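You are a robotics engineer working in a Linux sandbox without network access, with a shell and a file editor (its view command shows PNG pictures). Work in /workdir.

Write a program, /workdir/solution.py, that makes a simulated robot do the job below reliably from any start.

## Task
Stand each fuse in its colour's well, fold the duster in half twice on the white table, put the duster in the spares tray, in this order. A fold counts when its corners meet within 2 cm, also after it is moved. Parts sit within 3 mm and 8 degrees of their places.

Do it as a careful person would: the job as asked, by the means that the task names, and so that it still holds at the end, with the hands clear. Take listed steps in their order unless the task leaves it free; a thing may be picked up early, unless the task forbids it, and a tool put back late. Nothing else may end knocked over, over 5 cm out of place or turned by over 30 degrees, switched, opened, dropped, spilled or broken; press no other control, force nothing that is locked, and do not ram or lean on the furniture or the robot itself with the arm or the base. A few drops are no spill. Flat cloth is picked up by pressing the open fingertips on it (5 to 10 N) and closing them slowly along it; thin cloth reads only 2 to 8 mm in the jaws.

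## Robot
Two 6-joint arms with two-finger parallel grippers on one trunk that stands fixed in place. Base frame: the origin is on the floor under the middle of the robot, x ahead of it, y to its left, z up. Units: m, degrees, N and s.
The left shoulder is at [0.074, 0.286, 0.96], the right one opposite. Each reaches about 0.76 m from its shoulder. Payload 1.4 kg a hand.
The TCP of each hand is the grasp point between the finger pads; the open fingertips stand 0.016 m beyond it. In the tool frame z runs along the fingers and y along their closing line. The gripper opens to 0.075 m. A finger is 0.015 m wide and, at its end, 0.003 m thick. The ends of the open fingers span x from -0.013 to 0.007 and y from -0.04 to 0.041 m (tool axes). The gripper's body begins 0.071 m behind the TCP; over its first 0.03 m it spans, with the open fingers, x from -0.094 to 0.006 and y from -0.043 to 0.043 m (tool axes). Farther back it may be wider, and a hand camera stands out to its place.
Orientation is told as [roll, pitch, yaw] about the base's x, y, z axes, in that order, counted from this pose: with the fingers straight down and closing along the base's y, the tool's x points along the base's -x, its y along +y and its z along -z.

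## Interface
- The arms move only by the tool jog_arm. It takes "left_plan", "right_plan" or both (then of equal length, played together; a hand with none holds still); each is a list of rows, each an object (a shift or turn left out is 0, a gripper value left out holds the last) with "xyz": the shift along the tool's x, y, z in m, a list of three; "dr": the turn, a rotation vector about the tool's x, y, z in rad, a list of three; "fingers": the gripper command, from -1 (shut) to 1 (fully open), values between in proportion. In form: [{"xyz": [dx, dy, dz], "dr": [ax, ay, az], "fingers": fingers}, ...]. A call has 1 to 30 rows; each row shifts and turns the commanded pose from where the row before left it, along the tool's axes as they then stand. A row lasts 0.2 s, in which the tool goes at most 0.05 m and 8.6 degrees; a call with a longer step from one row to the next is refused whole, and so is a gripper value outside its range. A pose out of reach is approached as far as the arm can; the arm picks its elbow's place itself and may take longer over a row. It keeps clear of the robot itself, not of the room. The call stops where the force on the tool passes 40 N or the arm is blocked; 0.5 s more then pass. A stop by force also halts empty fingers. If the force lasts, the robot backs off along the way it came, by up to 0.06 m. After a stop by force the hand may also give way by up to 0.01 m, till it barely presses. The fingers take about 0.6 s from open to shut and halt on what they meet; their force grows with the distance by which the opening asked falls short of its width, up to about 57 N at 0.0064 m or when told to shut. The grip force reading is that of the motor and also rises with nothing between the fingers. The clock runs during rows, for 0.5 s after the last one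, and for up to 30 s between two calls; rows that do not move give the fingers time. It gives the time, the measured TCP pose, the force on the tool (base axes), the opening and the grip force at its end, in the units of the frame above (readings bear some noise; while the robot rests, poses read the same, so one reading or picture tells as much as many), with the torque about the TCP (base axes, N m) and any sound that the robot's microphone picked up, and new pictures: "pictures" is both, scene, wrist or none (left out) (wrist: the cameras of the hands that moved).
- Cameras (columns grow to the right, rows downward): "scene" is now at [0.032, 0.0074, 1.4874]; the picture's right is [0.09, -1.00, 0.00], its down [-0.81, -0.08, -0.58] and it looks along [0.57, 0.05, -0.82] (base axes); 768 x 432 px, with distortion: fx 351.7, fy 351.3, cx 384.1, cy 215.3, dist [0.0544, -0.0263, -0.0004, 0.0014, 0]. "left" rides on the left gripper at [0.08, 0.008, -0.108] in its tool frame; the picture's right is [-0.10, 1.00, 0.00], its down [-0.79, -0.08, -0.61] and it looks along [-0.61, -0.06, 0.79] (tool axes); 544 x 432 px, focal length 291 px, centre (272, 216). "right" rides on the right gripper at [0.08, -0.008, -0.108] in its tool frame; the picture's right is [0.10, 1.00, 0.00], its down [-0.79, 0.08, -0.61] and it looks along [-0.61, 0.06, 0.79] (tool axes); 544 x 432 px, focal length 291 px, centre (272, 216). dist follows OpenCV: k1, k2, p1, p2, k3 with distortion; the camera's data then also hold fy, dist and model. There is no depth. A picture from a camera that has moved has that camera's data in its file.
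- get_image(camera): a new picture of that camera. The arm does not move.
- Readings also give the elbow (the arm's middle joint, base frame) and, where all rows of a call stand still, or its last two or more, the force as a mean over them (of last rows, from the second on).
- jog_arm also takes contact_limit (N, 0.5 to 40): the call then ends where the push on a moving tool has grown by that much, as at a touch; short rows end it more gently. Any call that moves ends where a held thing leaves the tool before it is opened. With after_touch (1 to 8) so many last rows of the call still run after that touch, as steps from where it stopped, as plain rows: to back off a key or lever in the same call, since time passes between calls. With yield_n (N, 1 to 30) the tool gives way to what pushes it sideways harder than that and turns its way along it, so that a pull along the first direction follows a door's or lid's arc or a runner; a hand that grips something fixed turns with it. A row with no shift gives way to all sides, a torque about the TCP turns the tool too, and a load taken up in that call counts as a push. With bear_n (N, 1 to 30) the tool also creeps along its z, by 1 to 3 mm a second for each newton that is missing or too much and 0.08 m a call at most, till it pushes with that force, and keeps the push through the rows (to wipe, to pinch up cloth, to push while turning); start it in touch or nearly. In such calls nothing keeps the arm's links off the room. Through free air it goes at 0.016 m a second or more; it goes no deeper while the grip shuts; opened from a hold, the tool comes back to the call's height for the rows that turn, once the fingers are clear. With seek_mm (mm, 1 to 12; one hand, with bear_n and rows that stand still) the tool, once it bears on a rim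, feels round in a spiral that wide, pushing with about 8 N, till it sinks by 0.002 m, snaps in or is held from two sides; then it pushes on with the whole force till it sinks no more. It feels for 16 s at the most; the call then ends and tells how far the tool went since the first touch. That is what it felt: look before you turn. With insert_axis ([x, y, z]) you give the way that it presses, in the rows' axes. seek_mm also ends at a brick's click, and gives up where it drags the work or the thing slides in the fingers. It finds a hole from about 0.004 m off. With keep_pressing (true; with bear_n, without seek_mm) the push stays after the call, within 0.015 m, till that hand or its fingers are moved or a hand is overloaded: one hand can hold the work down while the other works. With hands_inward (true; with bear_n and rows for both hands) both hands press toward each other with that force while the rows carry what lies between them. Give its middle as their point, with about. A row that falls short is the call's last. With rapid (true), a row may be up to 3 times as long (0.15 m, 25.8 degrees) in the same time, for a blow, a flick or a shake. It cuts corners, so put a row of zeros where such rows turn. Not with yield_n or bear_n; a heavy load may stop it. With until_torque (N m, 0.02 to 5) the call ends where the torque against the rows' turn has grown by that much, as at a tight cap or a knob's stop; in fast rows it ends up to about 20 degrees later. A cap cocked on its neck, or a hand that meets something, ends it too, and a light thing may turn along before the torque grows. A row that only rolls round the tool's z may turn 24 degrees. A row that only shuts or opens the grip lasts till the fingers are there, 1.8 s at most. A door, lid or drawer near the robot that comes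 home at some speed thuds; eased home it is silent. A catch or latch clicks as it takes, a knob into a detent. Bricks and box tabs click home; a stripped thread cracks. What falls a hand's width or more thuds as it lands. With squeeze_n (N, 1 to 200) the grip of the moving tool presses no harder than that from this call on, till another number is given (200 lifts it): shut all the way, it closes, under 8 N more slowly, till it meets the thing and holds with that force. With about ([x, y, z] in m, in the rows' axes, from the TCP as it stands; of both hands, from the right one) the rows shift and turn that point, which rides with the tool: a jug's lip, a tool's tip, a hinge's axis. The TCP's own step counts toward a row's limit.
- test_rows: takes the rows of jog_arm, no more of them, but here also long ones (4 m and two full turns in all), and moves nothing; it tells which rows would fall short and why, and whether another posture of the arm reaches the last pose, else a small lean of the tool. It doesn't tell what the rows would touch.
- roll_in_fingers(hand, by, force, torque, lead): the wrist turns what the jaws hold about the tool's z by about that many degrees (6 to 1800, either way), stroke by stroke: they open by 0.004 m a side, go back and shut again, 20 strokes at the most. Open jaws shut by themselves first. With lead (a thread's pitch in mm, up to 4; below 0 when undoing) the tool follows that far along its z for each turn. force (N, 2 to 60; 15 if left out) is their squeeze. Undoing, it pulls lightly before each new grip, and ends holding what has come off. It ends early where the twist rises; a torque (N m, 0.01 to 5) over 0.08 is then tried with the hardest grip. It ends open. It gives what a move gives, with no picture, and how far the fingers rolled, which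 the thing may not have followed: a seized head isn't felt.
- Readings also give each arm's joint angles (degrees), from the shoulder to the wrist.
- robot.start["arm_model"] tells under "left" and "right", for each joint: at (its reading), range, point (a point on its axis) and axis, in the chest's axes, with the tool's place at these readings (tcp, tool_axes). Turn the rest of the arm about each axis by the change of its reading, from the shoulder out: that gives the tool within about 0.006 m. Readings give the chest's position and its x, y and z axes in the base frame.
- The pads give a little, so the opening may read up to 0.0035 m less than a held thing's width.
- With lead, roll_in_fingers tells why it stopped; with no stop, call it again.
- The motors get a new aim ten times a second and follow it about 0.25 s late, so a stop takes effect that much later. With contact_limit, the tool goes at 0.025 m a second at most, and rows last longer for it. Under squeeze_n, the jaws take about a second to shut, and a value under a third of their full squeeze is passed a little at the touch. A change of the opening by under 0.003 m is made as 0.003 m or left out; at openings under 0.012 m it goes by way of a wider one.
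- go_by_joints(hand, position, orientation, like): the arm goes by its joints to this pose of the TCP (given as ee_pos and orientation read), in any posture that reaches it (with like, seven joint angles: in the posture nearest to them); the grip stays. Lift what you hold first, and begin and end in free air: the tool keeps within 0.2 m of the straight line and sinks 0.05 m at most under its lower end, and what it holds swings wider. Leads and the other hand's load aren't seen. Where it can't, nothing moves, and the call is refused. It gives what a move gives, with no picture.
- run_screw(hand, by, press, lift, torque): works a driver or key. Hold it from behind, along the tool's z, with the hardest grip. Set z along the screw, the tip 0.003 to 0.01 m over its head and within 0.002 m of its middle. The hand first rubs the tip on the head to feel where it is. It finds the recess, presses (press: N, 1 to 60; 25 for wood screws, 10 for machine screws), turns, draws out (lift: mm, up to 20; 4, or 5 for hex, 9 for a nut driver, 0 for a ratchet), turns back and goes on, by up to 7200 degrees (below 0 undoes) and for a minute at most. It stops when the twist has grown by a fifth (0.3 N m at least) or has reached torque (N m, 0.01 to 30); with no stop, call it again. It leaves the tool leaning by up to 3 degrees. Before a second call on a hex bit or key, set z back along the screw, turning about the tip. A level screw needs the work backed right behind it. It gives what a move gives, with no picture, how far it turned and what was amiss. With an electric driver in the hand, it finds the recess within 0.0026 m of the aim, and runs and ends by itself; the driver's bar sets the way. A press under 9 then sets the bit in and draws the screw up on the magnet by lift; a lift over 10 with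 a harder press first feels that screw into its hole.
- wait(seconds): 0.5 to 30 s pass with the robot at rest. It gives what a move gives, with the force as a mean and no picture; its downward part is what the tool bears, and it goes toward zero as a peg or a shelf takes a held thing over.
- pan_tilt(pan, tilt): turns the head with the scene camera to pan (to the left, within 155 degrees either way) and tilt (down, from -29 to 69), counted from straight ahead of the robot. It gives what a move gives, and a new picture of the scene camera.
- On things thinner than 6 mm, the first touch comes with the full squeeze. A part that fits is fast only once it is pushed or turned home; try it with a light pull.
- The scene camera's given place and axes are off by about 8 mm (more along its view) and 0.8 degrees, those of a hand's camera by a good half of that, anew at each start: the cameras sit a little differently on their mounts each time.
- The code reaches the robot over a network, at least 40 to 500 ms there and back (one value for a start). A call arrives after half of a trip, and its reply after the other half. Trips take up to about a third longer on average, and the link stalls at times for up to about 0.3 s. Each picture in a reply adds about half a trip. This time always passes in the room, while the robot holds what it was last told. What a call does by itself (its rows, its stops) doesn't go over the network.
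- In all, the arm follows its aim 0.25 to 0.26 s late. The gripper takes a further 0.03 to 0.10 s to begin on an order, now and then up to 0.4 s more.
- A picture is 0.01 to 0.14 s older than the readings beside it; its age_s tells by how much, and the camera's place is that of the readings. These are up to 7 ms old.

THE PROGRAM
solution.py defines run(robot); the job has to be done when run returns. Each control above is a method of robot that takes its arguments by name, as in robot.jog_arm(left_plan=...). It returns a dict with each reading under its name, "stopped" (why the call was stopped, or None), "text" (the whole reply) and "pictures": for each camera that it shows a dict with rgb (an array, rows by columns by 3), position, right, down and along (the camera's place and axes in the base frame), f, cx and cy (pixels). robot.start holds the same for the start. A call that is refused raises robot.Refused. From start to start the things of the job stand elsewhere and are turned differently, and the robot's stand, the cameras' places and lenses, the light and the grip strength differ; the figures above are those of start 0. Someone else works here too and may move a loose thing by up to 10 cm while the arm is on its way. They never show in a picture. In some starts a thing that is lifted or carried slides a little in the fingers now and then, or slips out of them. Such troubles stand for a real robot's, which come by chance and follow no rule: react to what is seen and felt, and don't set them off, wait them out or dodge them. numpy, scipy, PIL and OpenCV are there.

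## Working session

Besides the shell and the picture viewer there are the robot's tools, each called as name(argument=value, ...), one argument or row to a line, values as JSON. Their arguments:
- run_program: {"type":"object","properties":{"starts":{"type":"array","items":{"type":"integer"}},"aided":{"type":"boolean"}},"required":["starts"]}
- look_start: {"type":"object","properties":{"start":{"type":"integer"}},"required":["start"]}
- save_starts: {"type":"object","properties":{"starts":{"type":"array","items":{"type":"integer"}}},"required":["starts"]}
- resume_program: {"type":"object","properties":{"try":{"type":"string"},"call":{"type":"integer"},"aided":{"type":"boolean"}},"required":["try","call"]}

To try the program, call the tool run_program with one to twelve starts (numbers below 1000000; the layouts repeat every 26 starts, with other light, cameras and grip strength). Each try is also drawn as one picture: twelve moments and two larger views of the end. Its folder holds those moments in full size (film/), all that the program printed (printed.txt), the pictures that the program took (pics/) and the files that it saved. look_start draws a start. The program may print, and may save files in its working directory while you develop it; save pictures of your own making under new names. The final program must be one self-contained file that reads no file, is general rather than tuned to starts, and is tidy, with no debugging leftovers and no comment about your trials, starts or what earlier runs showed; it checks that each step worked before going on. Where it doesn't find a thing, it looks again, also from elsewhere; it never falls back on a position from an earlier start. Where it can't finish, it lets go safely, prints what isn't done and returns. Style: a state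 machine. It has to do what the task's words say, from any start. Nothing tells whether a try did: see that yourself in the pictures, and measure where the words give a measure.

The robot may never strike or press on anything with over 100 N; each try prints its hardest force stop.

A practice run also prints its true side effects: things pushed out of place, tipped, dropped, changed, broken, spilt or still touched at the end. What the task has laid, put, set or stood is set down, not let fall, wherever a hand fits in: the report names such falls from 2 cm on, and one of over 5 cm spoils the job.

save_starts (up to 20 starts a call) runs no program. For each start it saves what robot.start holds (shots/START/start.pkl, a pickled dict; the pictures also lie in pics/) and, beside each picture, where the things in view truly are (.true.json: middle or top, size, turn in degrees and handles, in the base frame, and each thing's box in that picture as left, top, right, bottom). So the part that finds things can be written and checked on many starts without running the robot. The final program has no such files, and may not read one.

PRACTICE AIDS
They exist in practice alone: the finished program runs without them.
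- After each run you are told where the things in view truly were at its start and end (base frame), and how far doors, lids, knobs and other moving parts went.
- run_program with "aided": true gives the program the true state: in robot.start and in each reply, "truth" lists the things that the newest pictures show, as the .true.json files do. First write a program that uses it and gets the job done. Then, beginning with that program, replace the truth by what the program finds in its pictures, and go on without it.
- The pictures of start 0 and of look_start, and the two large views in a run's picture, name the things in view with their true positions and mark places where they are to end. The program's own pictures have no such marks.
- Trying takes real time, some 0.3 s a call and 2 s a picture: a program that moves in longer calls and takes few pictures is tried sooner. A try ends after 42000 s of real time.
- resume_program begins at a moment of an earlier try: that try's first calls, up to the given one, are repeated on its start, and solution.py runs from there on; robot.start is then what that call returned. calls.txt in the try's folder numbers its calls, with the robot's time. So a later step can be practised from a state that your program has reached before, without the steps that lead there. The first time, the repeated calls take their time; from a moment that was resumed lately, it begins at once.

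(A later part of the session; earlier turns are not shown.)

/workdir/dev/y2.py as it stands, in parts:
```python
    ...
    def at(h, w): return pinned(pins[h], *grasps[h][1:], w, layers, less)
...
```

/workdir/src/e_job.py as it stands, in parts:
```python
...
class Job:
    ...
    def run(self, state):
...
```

```bash
cd /workdir && for s in 56 64 84 58 66 70 53 57 61 55 63 71; do echo "== $s"; grep -E "TRUTH (flat|released|dab|nudged|FOLD|up|aimed|stack|crease)" runs/036_start$s/trace.txt | sed -E 's/.*TRUTH //; s/\[\[.*\]\] top/top/' | tr -s ' ' | cut -c1-110; done
```

```text
== 56
flat top 10 | 3-0 [370 -12 -1] 2-1 [366 -2 3] 0-1 [-20 367 0] spread 534
aimed top 45 | 3-0 [-34 3 -32] 2-1 [-27 -27 -43] 0-1 [-14 333 1] spread 364
released top 17 | 3-0 [7 -3 -8] 2-1 [-5 -8 -11] 0-1 [-35 360 -3] spread 369
dab top 17 | 3-0 [8 -2 -7] 2-1 [-4 -8 -10] 0-1 [-35 360 -3] spread 369
nudged top 17 | 3-0 [7 -3 -8] 2-1 [-4 -7 -10] 0-1 [-17 366 -2] spread 373
FOLD1 top 17 | 3-0 [7 -3 -8] 2-1 [-4 -7 -10] 0-1 [-17 366 -2] spread 373
stack pinched top 36 | 3-0 [7 -3 -9] 2-1 [4 6 -35] 0-1 [-40 344 -26] spread 347
crease pinched top 30 | 3-0 [6 -3 -9] 2-1 [25 19 -20] 0-1 [-14 338 -20] spread 339
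up top 198 | 3-0 [7 -3 -9] 2-1 [9 -2 -35] 0-1 [-60 232 -188] spread 307
aimed top 63 | 3-0 [7 -3 -6] 2-1 [18 -1 -31] 0-1 [-20 17 -56] spread 65
released top 42 | 3-0 [7 -3 -2] 2-1 [9 -26 4] 0-1 [-9 -55 2] spread 58
FOLD2 top 42 | 3-0 [7 -3 -2] 2-1 [9 -26 4] 0-1 [-9 -55 2] spread 58
== 64
flat top 26 | 3-0 [339 -46 -1] 2-1 [329 -26 -1] 0-1 [-9 369 0] spread 520
aimed top 44 | 3-0 [-38 4 -42] 2-1 [-32 -30 -37] 0-1 [4 330 5] spread 364
released top 11 | 3-0 [1 -8 -2] 2-1 [0 -11 -9] 0-1 [-6 362 -7] spread 373
dab top 10 | 3-0 [2 -8 -3] 2-1 [1 -10 -8] 0-1 [-6 363 -5] spread 373
nudged top 10 | 3-0 [1 -8 -3] 2-1 [0 -10 -9] 0-1 [-4 366 -6] spread 376
FOLD1 top 10 | 3-0 [1 -8 -3] 2-1 [0 -10 -9] 0-1 [-4 366 -6] spread 376
stack pinched top 32 | 3-0 [1 -9 -3] 2-1 [13 -2 -31] 0-1 [-23 336 -28] spread 340
crease pinched top 23 | 3-0 [1 -8 -3] 2-1 [28 6 -20] 0-1 [-4 334 -19] spread 335
up top 177 | 3-0 [1 -8 -3] 2-1 [19 -4 -29] 0-1 [-21 249 -173] spread 304
aimed top 55 | 3-0 [1 -8 -3] 2-1 [26 10 -22] 0-1 [-6 34 -49] spread 60
released top 22 | 3-0 [1 -8 -1] 2-1 [10 -9 11] 0-1 [2 -38 1] spread 46
FOLD2 top 22 | 3-0 [1 -8 -1] 2-1 [10 -9 11] 0-1 [2 -38 1] spread 46
== 84
flat top 11 | 3-0 [368 -44 1] 2-1 [363 -29 0] 0-1 [9 367 0] spread 531
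aimed top 44 | 3-0 [-34 8 -38] 2-1 [-27 -25 -43] 0-1 [5 331 -4] spread 364
released top 11 | 3-0 [4 -8 0] 2-1 [-3 -10 -10] 0-1 [-10 363 -10] spread 373
dab top 10 | 3-0 [4 -8 -1] 2-1 [-3 -10 -9] 0-1 [-11 363 -8] spread 373
nudged top 10 | 3-0 [3 -8 -2] 2-1 [-3 -9 -9] 0-1 [-1 367 -7] spread 376
FOLD1 top 10 | 3-0 [3 -8 -2] 2-1 [-3 -9 -9] 0-1 [-1 367 -7] spread 376
stack pinched top 29 | 3-0 [3 -9 -2] 2-1 [9 1 -28] 0-1 [-17 344 -26] spread 345
crease pinched top 23 | 3-0 [1 -8 -2] 2-1 [25 9 -15] 0-1 [10 341 -19] spread 342
up top 186 | 3-0 [3 -8 -2] 2-1 [15 0 -25] 0-1 [-37 240 -182] spread 303
aimed top 59 | 3-0 [2 -7 -1] 2-1 [22 11 -17] 0-1 [-12 34 -49] spread 61
released top 18 | 3-0 [3 -8 0] 2-1 [7 -10 7] 0-1 [-2 -38 0] spread 46
FOLD2 top 18 | 3-0 [3 -8 0] 2-1 [7 -10 7] 0-1 [-2 -38 0] spread 46
== 58
flat top 27 | 3-0 [366 -35 -1] 2-1 [338 -17 -1] 0-1 [-6 368 0] spread 516
aimed top 43 | 3-0 [-39 -2 -30] 2-1 [-25 -17 -30] 0-1 [30 342 5] spread 365
released top 16 | 3-0 [0 -8 -6] 2-1 [-3 -8 -1] 0-1 [11 358 7] spread 366
dab top 15 | 3-0 [-1 -6 -1] 2-1 [-4 -10 -7] 0-1 [11 358 -3] spread 368
nudged top 13 | 3-0 [-1 -6 0] 2-1 [-4 -8 -7] 0-1 [14 366 -3] spread 374
FOLD1 top 13 | 3-0 [-1 -6 0] 2-1 [-4 -8 -7] 0-1 [14 366 -3] spread 374
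stack pinched top 36 | 3-0 [-1 -6 -1] 2-1 [11 -2 -35] 0-1 [-6 329 -30] spread 331
crease pinched top 29 | 3-0 [-2 -6 0] 2-1 [31 5 -21] 0-1 [25 326 -19] spread 328
up top 183 | 3-0 [-1 -5 0] 2-1 [25 -1 -28] 0-1 [14 240 -178] spread 299
aimed top 63 | 3-0 [-3 -6 -2] 2-1 [31 14 -14] 0-1 [2 49 -35] spread 60
released top 18 | 3-0 [-3 -5 0] 2-1 [6 -8 3] 0-1 [9 -34 1] spread 39
FOLD2 top 18 | 3-0 [-3 -5 0] 2-1 [6 -8 3] 0-1 [9 -34 1] spread 39
== 66
flat top 25 | 3-0 [373 -27 3] 2-1 [327 -16 -1] 0-1 [-33 370 0] spread 528
aimed top 40 | 3-0 [-39 2 -39] 2-1 [-24 -29 -39] 0-1 [-12 332 0] spread 364
released top 12 | 3-0 [0 -7 -4] 2-1 [-3 -11 -11] 0-1 [-32 360 -7] spread 372
dab top 10 | 3-0 [0 -7 -3] 2-1 [-2 -10 -9] 0-1 [-32 362 -6] spread 373
nudged top 10 | 3-0 [0 -7 -3] 2-1 [-2 -10 -9] 0-1 [-29 367 -6] spread 378
FOLD1 top 10 | 3-0 [0 -7 -3] 2-1 [-2 -10 -9] 0-1 [-29 367 -6] spread 378
stack pinched top 34 | 3-0 [0 -7 -4] 2-1 [9 -3 -14] 0-1 [-54 324 -12] spread 333
crease pinched top 25 | 3-0 [0 -7 -4] 2-1 [16 3 -7] 0-1 [-38 318 -6] spread 320
up top 189 | 3-0 [0 -6 -4] 2-1 [14 0 -10] 0-1 [-35 247 -164] spread 299
aimed top 59 | 3-0 [1 -6 -4] 2-1 [13 11 -5] 0-1 [-34 30 -31] spread 57
released top 43 | 3-0 [1 -5 -1] 2-1 [7 -6 -10] 0-1 [-11 -52 -13] spread 60
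FOLD2 top 43 | 3-0 [1 -5 -1] 2-1 [7 -6 -10] 0-1 [-11 -52 -13] spread 60
== 70
flat top 36 | 3-0 [371 -32 0] 2-1 [310 -21 -1] 0-1 [-32 370 0] spread 519
aimed top 43 | 3-0 [-39 3 -35] 2-1 [-26 -32 -40] 0-1 [6 330 2] spread 366
released top 11 | 3-0 [3 -7 -5] 2-1 [-1 -13 -10] 0-1 [-13 361 -5] spread 374
dab top 9 | 3-0 [3 -7 -3] 2-1 [0 -12 -7] 0-1 [-13 362 -4] spread 374
nudged top 8 | 3-0 [3 -7 -4] 2-1 [0 -11 -7] 0-1 [-11 367 -3] spread 378
FOLD1 top 8 | 3-0 [3 -7 -4] 2-1 [0 -11 -7] 0-1 [-11 367 -3] spread 378
stack pinched top 42 | 3-0 [3 -7 -4] 2-1 [12 2 -36] 0-1 [-30 333 -37] spread 336
crease pinched top 26 | 3-0 [2 -7 -3] 2-1 [30 17 -21] 0-1 [2 341 -22] spread 342
up top 192 | 3-0 [2 -7 -4] 2-1 [25 -2 -30] 0-1 [-25 249 -187] spread 312
aimed top 58 | 3-0 [2 -7 -3] 2-1 [30 17 -19] 0-1 [-5 40 -47] spread 62
released top 21 | 3-0 [2 -6 -1] 2-1 [20 -14 15] 0-1 [6 -37 1] spread 44
FOLD2 top 21 | 3-0 [2 -6 -1] 2-1 [20 -14 15] 0-1 [6 -37 1] spread 44
== 53
flat top 9 | 3-0 [370 -27 1] 2-1 [368 -15 -1] 0-1 [-3 366 1] spread 532
aimed top 46 | 3-0 [31 11 -44] 2-1 [37 -23 -45] 0-1 [8 333 -1] spread 367
released top 10 | 3-0 [72 -2 -2] 2-1 [70 -7 -6] 0-1 [0 362 -4] spread 376
dab top 10 | 3-0 [72 -3 -2] 2-1 [71 -6 -6] 0-1 [1 364 -4] spread 377
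nudged top 21 | 3-0 [72 4 -1] 2-1 [57 -4 -6] 0-1 [-19 362 -5] spread 374
FOLD1 top 21 | 3-0 [72 4 -1] 2-1 [57 -4 -6] 0-1 [-19 362 -5] spread 374
stack pinched top 19 | 3-0 [73 4 -2] 2-1 [29 -34 -9] 0-1 [-53 326 -7] spread 369
crease pinched top 26 | 3-0 [73 4 -2] 2-1 [32 -46 -11] 0-1 [-52 317 -9] spread 373
== 57
flat top 25 | 3-0 [368 -44 2] 2-1 [359 -11 6] 0-1 [-2 369 0] spread 524
aimed top 43 | 3-0 [68 40 -42] 2-1 [-32 -20 -37] 0-1 [-51 299 5] spread 362
released top 19 | 3-0 [97 21 -1] 2-1 [21 19 -3] 0-1 [-27 357 -2] spread 384
dab top 19 | 3-0 [98 21 -1] 2-1 [22 19 -3] 0-1 [-27 357 -2] spread 385
nudged top 20 | 3-0 [70 6 -1] 2-1 [25 16 -4] 0-1 [48 363 -3] spread 387
FOLD1 top 20 | 3-0 [70 6 -1] 2-1 [25 16 -4] 0-1 [48 363 -3] spread 387
stack pinched top 19 | 3-0 [86 10 -1] 2-1 [1 0 -9] 0-1 [6 337 -7] spread 359
crease pinched top 19 | 3-0 [101 10 -2] 2-1 [0 2 -9] 0-1 [3 328 -7] spread 354
up top 387 | 3-0 [212 -36 -33] 2-1 [161 -115 -188] 0-1 [-66 18 -342] spread 403
aimed top 48 | 3-0 [264 -86 20] 2-1 [167 53 -33] 0-1 [-27 -15 -36] spread 278
released top 34 | 3-0 [265 -86 20] 2-1 [184 68 -7] 0-1 [-11 0 -10] spread 279
FOLD2 top 34 | 3-0 [265 -86 20] 2-1 [184 68 -7] 0-1 [-11 0 -10] spread 279
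== 61
flat top 22 | 3-0 [368 -42 1] 2-1 [357 -13 -1] 0-1 [-7 367 0] spread 526
aimed top 45 | 3-0 [73 25 -44] 2-1 [35 -2 -41] 0-1 [-1 332 3] spread 366
released top 19 | 3-0 [114 13 -2] 2-1 [66 16 -6] 0-1 [-13 362 -4] spread 388
dab top 19 | 3-0 [115 13 -2] 2-1 [66 16 -5] 0-1 [-14 362 -3] spread 388
nudged top 31 | 3-0 [71 -3 -1] 2-1 [39 5 -6] 0-1 [31 364 -5] spread 375
FOLD1 top 31 | 3-0 [71 -3 -1] 2-1 [39 5 -6] 0-1 [31 364 -5] spread 375
stack pinched top 24 | 3-0 [108 10 -1] 2-1 [20 -16 -9] 0-1 [-30 329 -8] spread 360
== 55
flat top 11 | 3-0 [370 1 -1] 2-1 [364 11 0] 0-1 [-30 368 0] spread 532
aimed top 45 | 3-0 [-32 6 -26] 2-1 [-24 -30 -44] 0-1 [-10 327 -6] spread 364
released top 19 | 3-0 [13 2 -5] 2-1 [-1 -8 -9] 0-1 [-33 355 7] spread 366
dab top 19 | 3-0 [11 4 -3] 2-1 [0 -6 -9] 0-1 [-35 359 -1] spread 370
nudged top 19 | 3-0 [11 3 -1] 2-1 [-1 -7 -9] 0-1 [-28 364 -2] spread 374
FOLD1 top 19 | 3-0 [11 3 -1] 2-1 [-1 -7 -9] 0-1 [-28 364 -2] spread 374
stack pinched top 22 | 3-0 [11 3 -1] 2-1 [4 2 -16] 0-1 [-55 328 -9] spread 334
crease pinched top 24 | 3-0 [11 4 -1] 2-1 [5 5 -15] 0-1 [-57 322 -8] spread 329
== 63
flat top 20 | 3-0 [368 17 1] 2-1 [286 22 -1] 0-1 [-67 363 0] spread 491
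aimed top 45 | 3-0 [-15 -18 -40] 2-1 [-24 -36 -44] 0-1 [-42 347 -4] spread 386
released top 24 | 3-0 [23 -22 -1] 2-1 [35 -36 -10] 0-1 [-20 351 -9] spread 391
dab top 24 | 3-0 [24 -22 -1] 2-1 [35 -36 -8] 0-1 [-21 351 -7] spread 391
nudged top 23 | 3-0 [23 -22 -1] 2-1 [36 -29 -8] 0-1 [-38 364 -7] spread 400
FOLD1 top 23 | 3-0 [23 -22 -1] 2-1 [36 -29 -8] 0-1 [-38 364 -7] spread 400
stack pinched top 26 | 3-0 [22 -21 -1] 2-1 [49 10 -19] 0-1 [-56 349 -23] spread 355
crease pinched top 27 | 3-0 [22 -21 -1] 2-1 [44 19 -7] 0-1 [-60 342 -12] spread 347
up top 404 | 3-0 [20 -26 15] 2-1 [49 23 2] 0-1 [46 68 -354] spread 363
aimed top 58 | 3-0 [12 7 5] 2-1 [51 13 -8] 0-1 [39 -19 -47] spread 67
released top 24 | 3-0 [12 7 5] 2-1 [33 11 -8] 0-1 [34 33 -8] spread 61
FOLD2 top 24 | 3-0 [12 7 5] 2-1 [33 11 -8] 0-1 [34 33 -8] spread 61
== 71
flat top 11 | 3-0 [370 -26 2] 2-1 [362 -9 5] 0-1 [-11 370 1] spread 532
aimed top 46 | 3-0 [33 29 -42] 2-1 [-24 -23 -45] 0-1 [-58 311 -3] spread 363
released top 21 | 3-0 [69 19 -2] 2-1 [-9 9 -10] 0-1 [-79 355 -8] spread 374
dab top 19 | 3-0 [71 18 -2] 2-1 [-11 11 -3] 0-1 [-82 358 -1] spread 376
nudged top 20 | 3-0 [73 11 -7] 2-1 [-6 13 -5] 0-1 [-9 368 2] spread 384
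FOLD1 top 20 | 3-0 [73 11 -7] 2-1 [-6 13 -5] 0-1 [-9 368 2] spread 384
stack pinched top 23 | 3-0 [74 11 -6] 2-1 [-6 8 -10] 0-1 [-42 332 -8] spread 345
crease pinched top 29 | 3-0 [74 11 -6] 2-1 [-5 9 -9] 0-1 [-36 322 -9] spread 335
up top 394 | 3-0 [93 -12 -38] 2-1 [-4 6 -12] 0-1 [-75 25 -333] spread 372
aimed top 54 | 3-0 [110 -53 4] 2-1 [-5 11 -10] 0-1 [-26 -21 -46] spread 127
released top 44 | 3-0 [110 -54 4] 2-1 [5 28 -5] 0-1 [4 8 -7] spread 132
FOLD2 top 44 | 3-0 [110 -54 4] 2-1 [5 28 -5] 0-1 [4 8 -7] spread 132
```

```bash
cd /workdir; cat dev/at.py | head -40; python dev/at.py 036 'TRUTH FOLD2' -1 3 2 220,60,480,300 56 64 84 58 66 70
```

```text
"""at.py RUN 'regex' offsets(comma, in pictures before(-)/after(+) the line) cols scale crop starts..."""
import sys,re,cv2,numpy as np
run,pat,offs,cols,scale,crop,*starts=sys.argv[1:]; cols=int(cols); scale=float(scale); ims=[]
nth=0
if '@' in pat: pat,nth=pat.split('@'); nth=int(nth)
for s in starts:
    d=f'/workdir/runs/{run}_start{s}'; L=open(d+'/trace.txt').read().split('\n')
    hits=[i for i,l in enumerate(L) if re.search(pat,l)]
    if len(hits)<=(nth if nth>=0 else -nth-1): continue
    i=hits[nth]; pics=[(j,*re.match(r'\s*#(\d+) pic (\w)',l).groups()) for j,l in enumerate(L) if re.match(r'\s*#\d+ pic',l)]
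    for o in map(int,offs.split(',')):
        c=[p for p in pics if p[0]<i] if o<0 else [p for p in pics if p[0]>i]
        try: _,n,cam=c[o if o<0 else o-1]
        except IndexError: continue
        im=cv2.imread(f'{d}/p{int(n):03d}{cam}.png')
        if crop!='-': x0,y0,x1,y1=map(int,crop.split(',')); im=im[y0:y1,x0:x1]
        if cam!='s': im=im[::-1,::-1]
        im=cv2.resize(im,None,fx=scale,fy=scale,interpolation=cv2.INTER_CUBIC if scale>1 else cv2.INTER_AREA); cv2.putText(im,f'{s}:{n}{cam}',(2,12),0,0.45,(255,0,0),1); ims.append(im)
h,w=max(i.shape[0] for i in ims),max(i.shape[1] for i in ims); out=np.zeros((h*-(-len(ims)//cols),w*cols,3),np.uint8)
for k,im in enumerate(ims): out[k//cols*h:k//cols*h+im.shape[0],k%cols*w:k%cols*w+im.shape[1]]=im
cv2.imwrite('/tmp/a.png',out); print(out.shape)
(960, 1560, 3)
```

View /tmp/a.png

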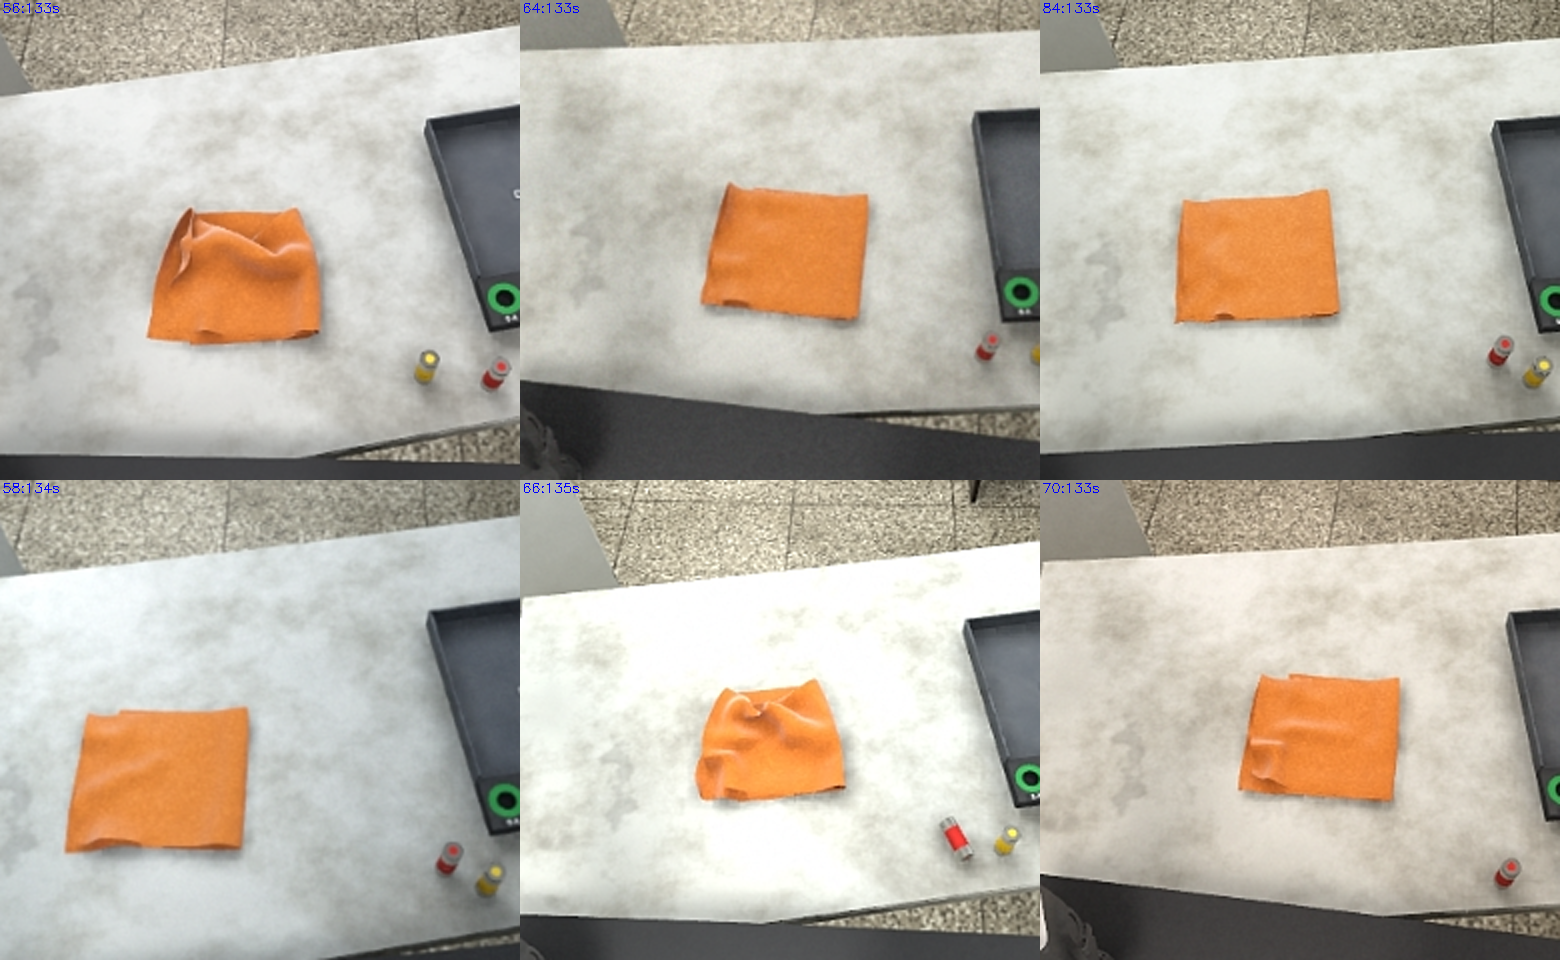

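```bash
cd /workdir && sed -n '/TRUTH FOLD1/,$p' runs/036_start64/trace.txt | tr -s ' ' | cut -c1-230 | head -90
```

```text
TRUTH FOLD1 [[320 336 4] [324 -30 10] [324 -40 1] [321 328 1]] top 10 | 3-0 [1 -8 -3] 2-1 [0 -10 -9] 0-1 [-4 366 -6] spread 376
quad -0.3351 0.1927 0.3845 0.07265
 lean right -46 0
 #97 pic right
 corner [-6.3 -6.7 0]
 lean right -46 0
 lean right -46 12
 arrive {right: [0.8492 -0.8397 -2.2067]} ([0.5 0.4 0.1])
 pressed (right, [323.7 -27.7 0.3], w, 51.5, Fz, 10.5, tilt, 2.6)
 off {right: [-0.7 -2.7 0.4]}
 closed (right, [342.3 -10 2.4], w, 3.6, Fz, 7.6, tilt, 15.2)
 off {right: [0.6 -1.7 2.2]}
 #103 pic right
TRUTH stack pinched [[319 331 4] [342 -5 32] [355 -7 1] [320 322 1]] top 32 | 3-0 [1 -9 -3] 2-1 [13 -2 -31] 0-1 [-23 336 -28] spread 340
 pair [-6 16 -8] [-46 24 -60] 25
 #104 ! right hand out of reach, approached as far as the arm can: row 8 (row 8: the arm would meet the robot's body; short by 0.002 m and 6.0 degrees)
 #107 pic left
 crease 0.1748 right edge 0.004037
 arrive {left: [2.0638 -1.1232 1.3433]} ([0.4 0.3 -0.2])
 arrive {left: [1.1526 -0.3905 -1.2502]} ([0.1 0.1 0.1])
 pressed (left, [457.8 -18.8 -2.7], w, 53, Fz, 6.8, tilt, 2.7)
 off {left: [-2.9 1.4 -5.5]}
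 pressed (left, [458.3 -18.3 -3.4], w, 53, Fz, 8.8, tilt, 2.6)
 off {left: [-2.5 1.9 -0.7]}
 closed (left, [461.6 -7.6 -2.6], w, 4.6, Fz, 7.6, tilt, 12.6)
 off {left: [-1.7 -12 0]}
 #114 pic left
TRUTH crease pinched [[326 324 4] [330 -10 23] [358 -4 3] [327 316 1]] top 23 | 3-0 [1 -8 -3] 2-1 [28 6 -20] 0-1 [-4 334 -19] spread 335
#114 t=189 fold2
 pair [-6 10 15] [-41 24 -30] 29
 pair [-1 0 35] [-21 28 -15] 51
 pair [-1 0 40] [-1 30 0] 31
 pair [-1 0 40] [-1 30 0] 31
 moved (left, [459.5 -44.3 151.7], w, 4.3, Fz, -0.8, tilt, -39.1) (right, [346.3 -57.9 147.3], w, 3.5, Fz, 0.1, tilt, -1.8)
 #116 pic scene
TRUTH up [[317 195 4] [338 -54 177] [357 -58 148] [318 187 1]] top 177 | 3-0 [1 -8 -3] 2-1 [19 -4 -29] 0-1 [-21 249 -173] spread 304
 pair [-1 0 40] [19 32 0] 35
 pair [-6 0 40] [44 24 0] 37
 moved (left, [459.2 75.7 109.8], w, 4.2, Fz, -0.6, tilt, -38.8) (right, [345 58.2 116.4], w, 3.5, Fz, 0.9, tilt, 0.1)
 #118 pic right
 corner [-20.6 21.3 0]
TRUTH high [[318 197 4] [346 44 148] [361 54 117] [319 189 1]] top 148 | 3-0 [1 -8 -3] 2-1 [15 10 -31] 0-1 [-28 153 -144] spread 212
 pair [-11 0 40] [44 18 10] 29
 moved (left, [441.5 156.5 66.7], w, 4.2, Fz, -0.4, tilt, -40.2) (right, [328.7 143.5 74.3], w, 3.5, Fz, 0.4, tilt, -9.5)
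 #120 pic right
 corner [0.3 -4.2 0]
 #121 pic left
TRUTH over [[317 197 4] [328 134 106] [344 139 75] [319 189 1]] top 106 | 3-0 [2 -8 -3] 2-1 [16 5 -31] 0-1 [-11 63 -102] spread 120
 seen - true [-2 16 2]
 pair [4 0 30] [44 40 20] 35
 moved (left, [444.6 189.9 37.2], w, 4.2, Fz, -0.8, tilt, -30.9) (right, [329.1 173.6 41.7], w, 3.5, Fz, 0.3, tilt, -20.5)
 pair [4 0 30] [44 40 20] 35
 arrive {left: [0.1505 0.0807 3.1517], right: [2.1018 -3.5282 3.0207]} ([-0 0.2 0.2], [0.1 0.9 0.5])
 arrive {right: [1.4585 -2.0653 -1.4471]} ([-0.1 0.3 0.3])
 aimed (left, [449.5 192.3 32.9], w, 4.2, Fz, 0.5, tilt, -30) (right, [331.9 176.3 32.4], w, 3.7, Fz, 0.8, tilt, -20.2)
 #125 pic left
 #126 pic right
TRUTH aimed [[318 197 4] [324 163 53] [350 173 31] [319 189 1]] top 55 | 3-0 [1 -8 -3] 2-1 [26 10 -22] 0-1 [-6 34 -49] spread 60
 #129 pic left
 #130 pic right
TRUTH released [[317 197 2] [315 235 1] [325 226 12] [318 189 1]] top 22 | 3-0 [1 -8 -1] 2-1 [10 -9 11] 0-1 [2 -38 1] spread 46
#132 t=219 third
 #133 pic scene
TRUTH FOLD2 [[317 197 2] [315 235 1] [325 226 12] [318 189 1]] top 22 | 3-0 [1 -8 -1] 2-1 [10 -9 11] 0-1 [2 -38 1] spread 46
quad 0 0.1965 0.2145 0.04029
```

```bash
cd /workdir && python dev/at.py 036 'TRUTH crease pinched' -2,-1,5,7 4 0.7 - 56 66 64 84 70
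```

```text
(1510, 1524, 3)
```

View /tmp/a.png

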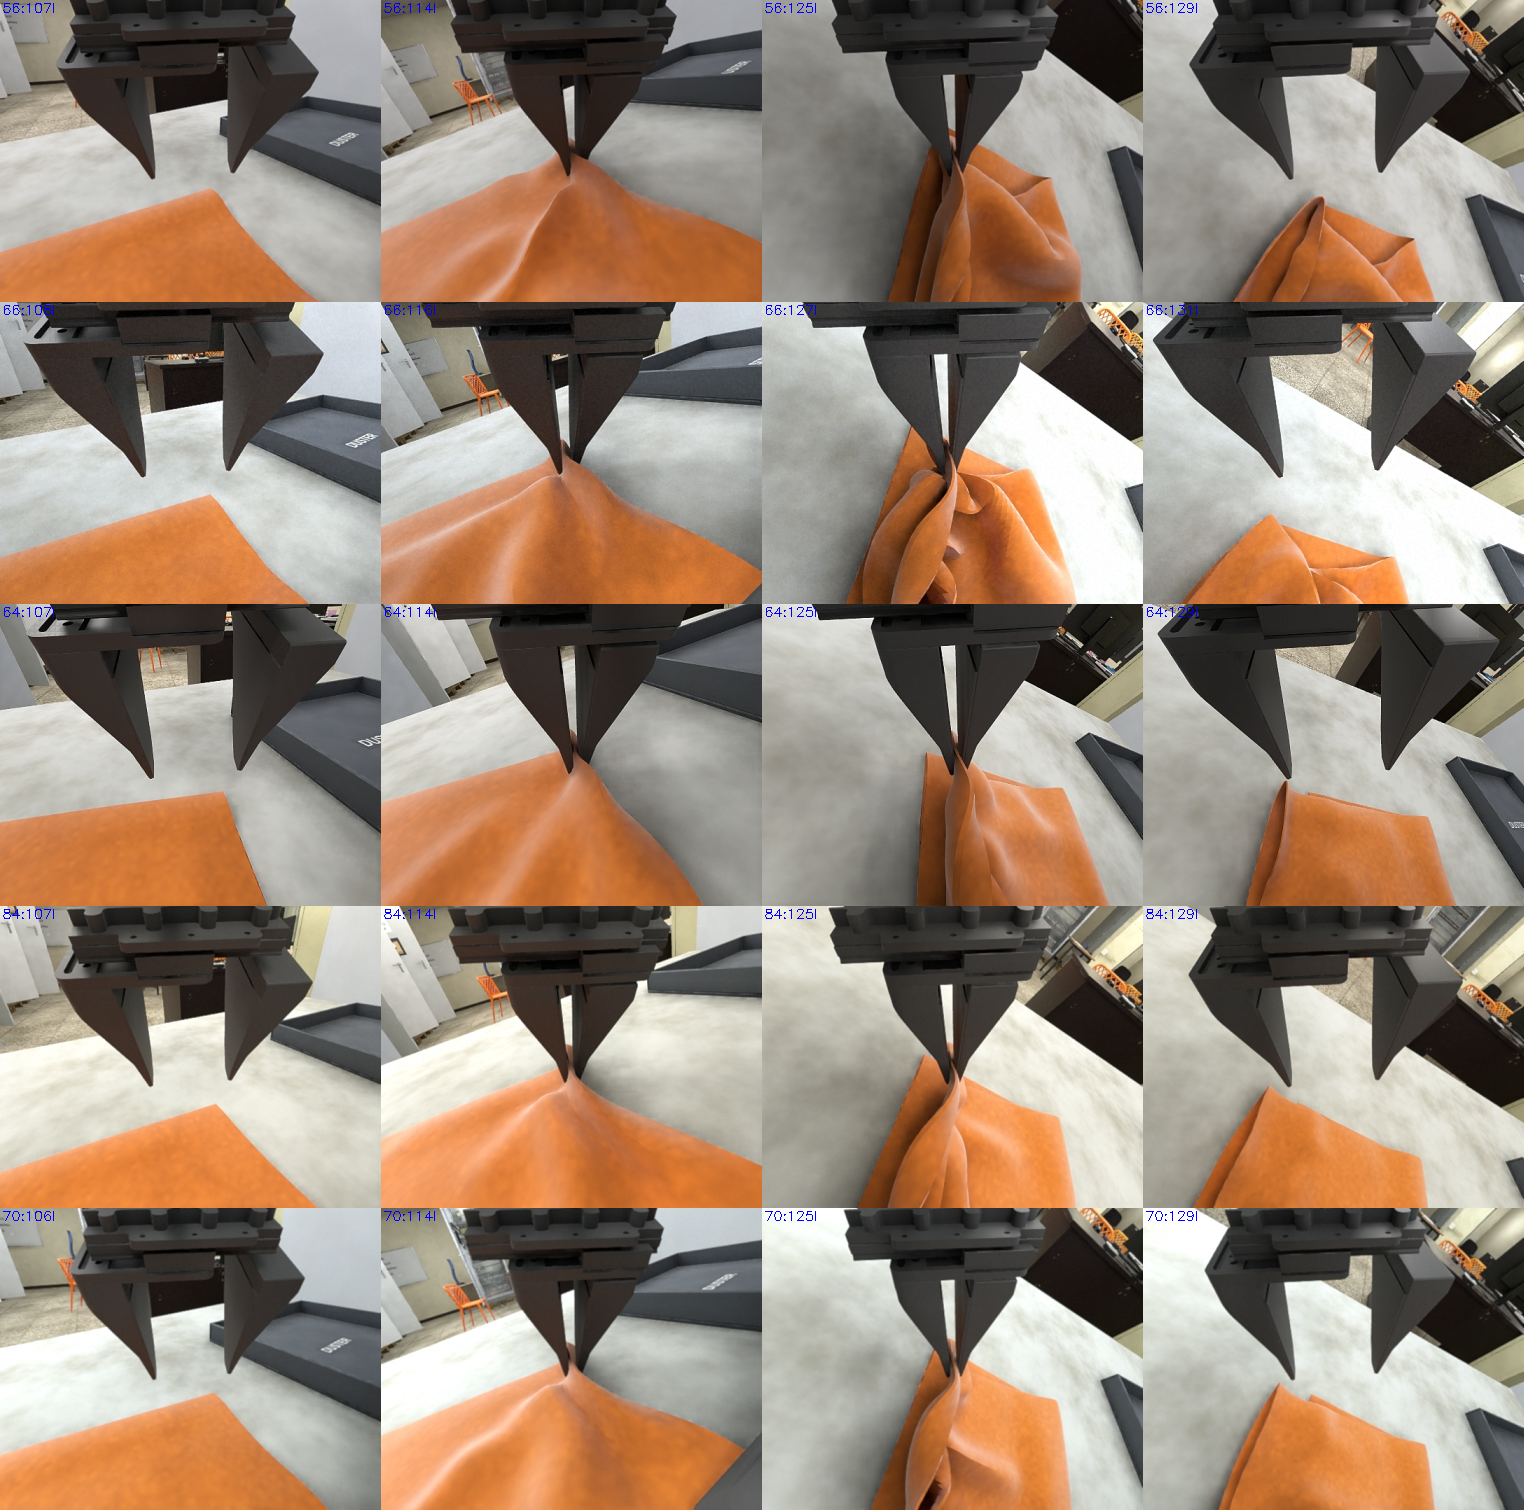

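```bash
cd /workdir && for s in 56 66 84 58 70; do echo "== $s"; sed -n '/TRUTH FOLD1/,$p' runs/036_start$s/trace.txt | tr -s ' ' | grep -E "quad|pair|!|closed|crease|aimed|seen|TRUTH (up|rel)" | cut -c1-200 | awk '/pair/{printf "%s;", $0; next}{print}' | sed 's/ pair //g'; done
```

```text
== 56
quad 0.2677 0.1982 0.3906 0.07426
 closed (right, [377.1 -17.7 0.3], w, 2.6, Fz, 9.6, tilt, 15)
[-20 24 -8] [-45 24 -60] 26; crease 0.1821 right edge -0.001031
 closed (left, [496.3 -17.4 -0.8], w, 4.4, Fz, 7.8, tilt, 13.4)
TRUTH crease pinched [[351 308 10] [365 -30 30] [390 -11 10] [357 305 1]] top 30 | 3-0 [6 -3 -9] 2-1 [25 19 -20] 0-1 [-14 338 -20] spread 339
[-20 10 15] [-40 24 -30] 52;[0 0 35] [-20 28 -15] 46;[0 0 40] [0 30 0] 25;[0 0 50] [0 30 0] 46;TRUTH up [[326 170 10] [386 -62 198] [395 -64 163] [333 167 1]] top 198 | 3-0 [7 -3 -9] 2-1 [9 -2 -35] 0-1 [-60 232 -188] spread 307
[0 0 40] [20 32 0] 30;[-5 0 40] [45 24 0] 32;[-10 0 40] [45 18 10] 26; seen - true [-4 16 0]
[20 -16 30] [45 32 20] 25;[20 -16 30] [45 32 20] 25; aimed (left, [464.4 166.5 27.3], w, 3.9, Fz, 0.1, tilt, -29.5) (right, [352 152.1 28.3], w, 2.6, Fz, 0.4, tilt, -20.3)
TRUTH aimed [[325 170 7] [345 153 63] [363 152 32] [332 167 1]] top 63 | 3-0 [7 -3 -6] 2-1 [18 -1 -31] 0-1 [-20 17 -56] spread 65
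TRUTH released [[325 170 3] [334 225 1] [343 199 5] [332 167 1]] top 42 | 3-0 [7 -3 -2] 2-1 [9 -26 4] 0-1 [-9 -55 2] spread 58
quad -1.193 0.2035 0.2141 0.03861
== 66
quad 4.128 0.1923 0.3892 0.07313
 closed (right, [396.6 -12.6 0.9], w, 2.7, Fz, 9.5, tilt, 14.8)
[-16 24 -8] [-41 8 -60] 20; crease 0.1717 right edge 0.0006975
 closed (left, [507.3 -16.9 -5.6], w, 6, Fz, 7.6, tilt, 12.6)
TRUTH crease pinched [[355 302 5] [393 -16 11] [409 -13 4] [355 295 1]] top 25 | 3-0 [0 -7 -4] 2-1 [16 3 -7] 0-1 [-38 318 -6] spread 320
[-16 10 15] [-36 24 -30] 40;[4 0 35] [-16 28 -15] 36;[4 0 40] [4 38 0] 25;[4 0 50] [4 30 0] 41;TRUTH up [[364 183 5] [399 -64 169] [413 -64 159] [364 177 1]] top 189 | 3-0 [0 -6 -4] 2-1 [14 0 -10] 0-1 [-35 247 -164] spread 299
[4 0 40] [24 24 -10] 30;[-1 0 50] [49 16 0] 27;[-6 0 40] [49 26 10] 34; seen - true [-3 18 1]
[24 0 30] [49 56 20] 29;[24 -8 30] [49 48 20] 30; aimed (left, [482.9 183.6 24.6], w, 3.9, Fz, 1.1, tilt, -29) (right, [388.3 167 31.2], w, 2.7, Fz, 0.3, tilt, -20.8)
TRUTH aimed [[357 180 5] [391 150 36] [404 161 31] [358 174 1]] top 59 | 3-0 [1 -6 -4] 2-1 [13 11 -5] 0-1 [-34 30 -31] spread 57
TRUTH released [[356 179 2] [367 231 15] [374 225 5] [357 174 1]] top 43 | 3-0 [1 -5 -1] 2-1 [7 -6 -10] 0-1 [-11 -52 -13] spread 60
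quad 9.462 0.2022 0.217 0.03784
== 84
quad -0.4621 0.1939 0.3915 0.07437
 closed (right, [387.9 -6.2 0.4], w, 2.6, Fz, 9.5, tilt, 14.6)
[-21 24 -8] [-46 24 -60] 25; crease 0.1687 right edge -0.002104
 closed (left, [505 -13.7 -6.2], w, 4.4, Fz, 9.1, tilt, 12.5)
TRUTH crease pinched [[375 315 3] [365 -26 22] [390 -17 7] [376 307 1]] top 23 | 3-0 [1 -8 -2] 2-1 [25 9 -15] 0-1 [10 341 -19] spread 342
[-21 18 15] [-41 24 -30] 44;[-1 0 35] [-21 28 -15] 46;[-1 0 50] [-1 30 0] 48;[-1 0 50] [-1 30 0] 48;TRUTH up [[344 180 3] [381 -60 185] [396 -60 160] [347 172 1]] top 186 | 3-0 [3 -8 -2] 2-1 [15 0 -25] 0-1 [-37 240 -182] spread 303
[-1 0 40] [19 32 0] 32;[-6 0 40] [44 24 0] 33;[-11 0 40] [44 18 10] 27; seen - true [-3 16 1]
[19 0 30] [44 48 20] 24;[19 0 30] [44 48 20] 24; aimed (left, [485.4 174.3 27.2], w, 4.1, Fz, 0, tilt, -30.1) (right, [369.7 164.9 32.2], w, 2.6, Fz, 1.8, tilt, -20.3)
TRUTH aimed [[344 180 2] [356 146 51] [378 157 34] [346 173 1]] top 59 | 3-0 [2 -7 -1] 2-1 [22 11 -17] 0-1 [-12 34 -49] spread 61
TRUTH released [[344 181 1] [346 219 1] [353 209 8] [347 173 1]] top 18 | 3-0 [3 -8 0] 2-1 [7 -10 7] 0-1 [-2 -38 0] spread 46
quad 3.366 0.202 0.2135 0.04084
== 58
quad -3.073 0.1907 0.3858 0.07223
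 closed (right, [358.8 13.4 -6], w, 2.7, Fz, 8.4, tilt, 14.3)
[-24 16 -8] [-49 16 -60] 28; crease 0.1678 right edge 0.001401
 closed (left, [463.1 -0.9 -3.8], w, 3.1, Fz, 7.4, tilt, 12.6)
TRUTH crease pinched [[353 338 5] [328 12 24] [359 17 3] [351 332 5]] top 29 | 3-0 [-2 -6 0] 2-1 [31 5 -21] 0-1 [25 326 -19] spread 328
[-24 10 15] [-44 24 -30] 41;[-4 0 35] [-24 28 -15] 35;[-4 0 40] [-4 30 -10] 39;[-4 0 40] [-4 30 -10] 39;TRUTH up [[350 208 5] [336 -32 183] [361 -33 155] [349 203 5]] top 183 | 3-0 [-1 -5 0] 2-1 [25 -1 -28] 0-1 [14 240 -178] spread 299
[-4 0 40] [16 24 -10] 28;[-9 0 50] [41 16 0] 24;[-14 0 40] [41 26 10] 32; #120 ! right hand out of reach, approached as far as the arm can: row 4 (row 4: the arm would meet the other arm; short by 0.007 m and 1.0 degrees)
 seen - true [3 13 -7]
[16 -8 30] [41 48 20] 30; #123 ! right hand out of reach, approached as far as the arm can: row 1 (row 1: the arm would meet the other arm; short by 0.012 m and 5.0 degrees)
[16 -8 30] [41 48 20] 30; aimed (left, [476.3 189.8 25.4], w, 2.7, Fz, 0.5, tilt, -28.6) (right, [382.2 186.4 24], w, 2.7, Fz, 0.1, tilt, -20.4)
TRUTH aimed [[354 215 9] [352 166 44] [383 180 30] [351 209 7]] top 63 | 3-0 [-3 -6 -2] 2-1 [31 14 -14] 0-1 [2 49 -35] spread 60
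TRUTH released [[354 216 2] [345 250 1] [351 242 4] [351 211 2]] top 18 | 3-0 [-3 -5 0] 2-1 [6 -8 3] 0-1 [9 -34 1] spread 39
quad -5.484 0.1965 0.2093 0.03924
== 70
quad 1.28 0.1902 0.3821 0.07129
 closed (right, [386.4 -7.3 1.1], w, 2.7, Fz, 9.5, tilt, 14.3)
[-18 24 -8] [-43 8 -60] 20; crease 0.1727 right edge -0.001236
 closed (left, [495.6 -14.3 -2], w, 6.3, Fz, 7.3, tilt, 12.5)
TRUTH crease pinched [[357 316 4] [355 -25 26] [385 -8 5] [359 309 1]] top 26 | 3-0 [2 -7 -3] 2-1 [30 17 -21] 0-1 [2 341 -22] spread 342
[-18 10 15] [-38 24 -30] 39;[2 0 35] [-18 28 -15] 34;[2 0 40] [2 30 -10] 38;[2 0 50] [2 30 0] 38;TRUTH up [[341 197 5] [366 -52 192] [391 -54 162] [343 190 1]] top 192 | 3-0 [2 -7 -4] 2-1 [25 -2 -30] 0-1 [-25 249 -187] spread 312
[2 0 40] [22 24 -10] 28;[-3 0 50] [47 16 0] 24;[-8 0 40] [47 26 10] 32; seen - true [-4 19 2]
[22 0 30] [47 56 20] 27;[22 -8 30] [47 48 20] 28; aimed (left, [467.9 189 29.9], w, 5.8, Fz, 1, tilt, -29.4) (right, [368.6 179.5 34.1], w, 2.7, Fz, 0, tilt, -20.4)
TRUTH aimed [[339 194 4] [344 154 51] [374 171 32] [341 187 1]] top 58 | 3-0 [2 -7 -3] 2-1 [30 17 -19] 0-1 [-5 40 -47] spread 62
TRUTH released [[339 194 2] [333 231 1] [353 217 16] [341 188 1]] top 21 | 3-0 [2 -6 -1] 2-1 [20 -14 15] 0-1 [6 -37 1] spread 44
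quad 3.366 0.1969 0.2103 0.03964
```

```bash
cd /workdir && python - <<'E'
import subprocess,cv2,numpy as np
rows=[]
for pat,offs in (('TRUTH stack pinched','-1'),('TRUTH aimed@1','-1'),('TRUTH released@1','-1')):
    subprocess.run(['python','dev/at.py','036',pat,offs,'5','0.9','100,0,444,300','64','84','58','70','56'],capture_output=True)
    rows.append(cv2.imread('/tmp/a.png'))
cv2.imwrite('/tmp/a.png',np.vstack(rows))
E
```

```text
(no output)
```

View /tmp/a.png

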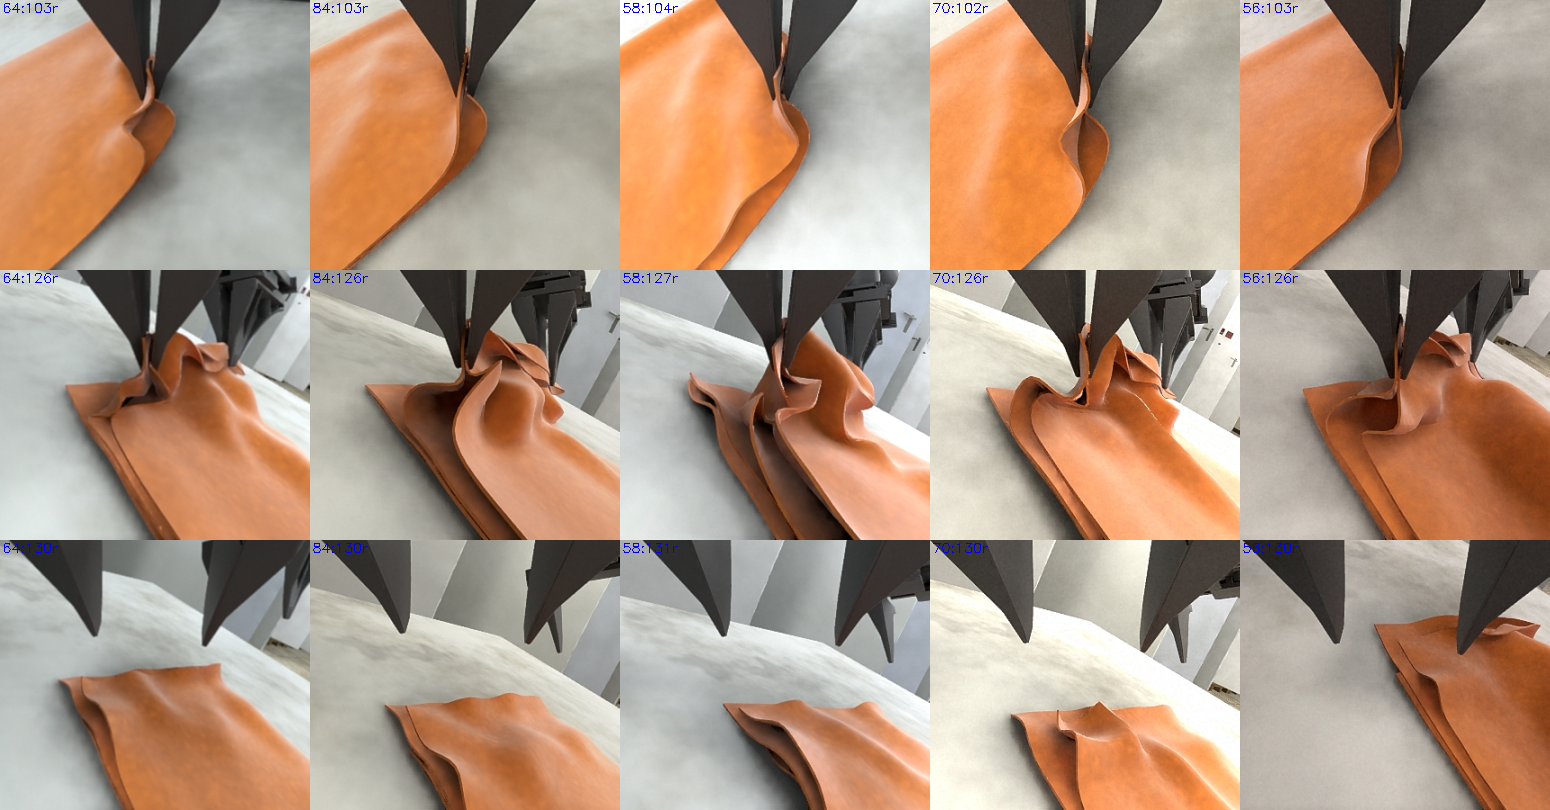

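```bash
cd /workdir && for s in 53 57 61 71 63 64 84; do echo "== $s $(grep ^bench runs/036_start$s/trace.txt)"; sed -n '/TRUTH flat/,/TRUTH released/p' runs/036_start$s/trace.txt | tr -s ' ' | grep -E "TRUTH (hang|laid|high|over)|^ corner|!|in jaws" | sed 's/ top.*//' | tail -n +3| cut -c1-150 | awk '/corner|jaws/{printf "%s;", $0; next}{print}'; done; python dev/at.py 036 'TRUTH laid' -1,1,2 3 0.7 - 53 57 61 71
```

```text
== 53 bench ([0.31 0.17 0.7404], 0)
 in jaws left [14 10 16]; in jaws right [-5 3 12];TRUTH hang [[272 346 408] [264 12 392] [284 26 35] [284 382 87]]
TRUTH laid [[612 345 134] [586 8 133] [390 5 9] [415 363 1]]
 corner None; corner None;TRUTH high [[420 343 101] [407 10 94] [389 5 7] [416 364 1]]
 corner None; corner None;TRUTH over [[376 344 82] [362 11 78] [385 -5 7] [396 356 1]]
== 57 bench ([0.31 0.17 0.7395], 0)
 in jaws left [10 8 15]; in jaws right [-1 0 11];TRUTH hang [[282 337 404] [271 6 385] [320 23 23] [289 377 82]]
TRUTH laid [[617 340 132] [606 5 134] [371 17 1] [421 372 1]]
 corner None; corner [56 31 0];TRUTH high [[430 334 104] [417 4 93] [369 16 1] [422 372 1]]
 corner None; corner [-1 -1 0];TRUTH over [[381 335 83] [430 39 78] [369 16 1] [422 372 1]]
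== 61 bench ([0.31 0.17 0.7428], 0)
 in jaws left [13 11 15]; in jaws right [-2 3 12];TRUTH hang [[271 347 407] [270 14 389] [291 27 32] [278 380 85]]
TRUTH laid [[604 352 137] [596 15 126] [385 16 1] [418 374 1]]
 corner None; corner None;TRUTH high [[416 346 99] [413 13 95] [381 15 1] [421 374 1]]
 corner None; corner None;TRUTH over [[372 344 83] [368 13 76] [380 15 1] [420 374 1]]
== 71 bench ([0.31 0.17 0.7362], 0)
 in jaws left [10 10 11]; in jaws right [-1 -1 19];TRUTH hang [[264 342 397] [248 6 393] [268 9 33] [268 369 73]]
TRUTH laid [[611 329 130] [582 3 129] [358 -3 1] [390 358 1]]
 corner None; corner [62 13 0];TRUTH high [[401 331 91] [401 7 105] [357 -3 1] [392 358 5]]
 corner None; corner [-1 2 0];TRUTH over [[357 332 80] [417 23 86] [357 -2 1] [383 360 2]]
== 63 bench ([0.31 0.17 0.7288], 0)
 in jaws left [12 12 3]; in jaws right [-0 0 17];TRUTH hang [[280 346 398] [280 6 394] [277 -26 36] [268 339 36]]
TRUTH laid [[626 347 131] [607 3 146] [375 -45 1] [350 318 6]]
 corner None; corner [43 -25 0];TRUTH high [[432 350 79] [437 7 97] [376 -46 1] [351 319 1]]
 corner None; corner [1 -1 0];TRUTH over [[395 342 81] [431 -1 88] [377 -45 1] [346 320 1]]
== 64 bench ([0.31 0.17 0.7395], 0)
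 in jaws left [10 10 15]; in jaws right [1 1 8];TRUTH hang [[284 340 402] [282 8 386] [288 -13 19] [274 349 37]]
TRUTH laid [[620 342 137] [607 5 130] [334 -26 1] [331 336 1]]
 corner None; corner [10 -7 0];TRUTH high [[433 337 100] [419 4 87] [333 -26 1] [332 337 1]]
 corner [4 -6 0]; corner [-2 -2 0];TRUTH over [[389 334 81] [388 1 70] [332 -27 1] [331 336 1]]
== 84 bench ([0.31 0.17 0.7451], 0)
 in jaws left [11 10 14]; in jaws right [-2 1 17];TRUTH hang [[284 339 403] [270 2 396] [281 -22 38] [293 341 44]]
TRUTH laid [[622 334 140] [594 -4 128] [373 -34 1] [363 328 1]]
 corner [47 -8 0]; corner [56 -11 0];TRUTH high [[431 329 97] [413 -1 105] [368 -36 1] [367 328 1]]
 corner [-1 -2.5 0]; corner [2 -2 0];TRUTH over [[434 324 79] [421 -3 87] [368 -36 1] [367 328 1]]
(1208, 1614, 3)
```

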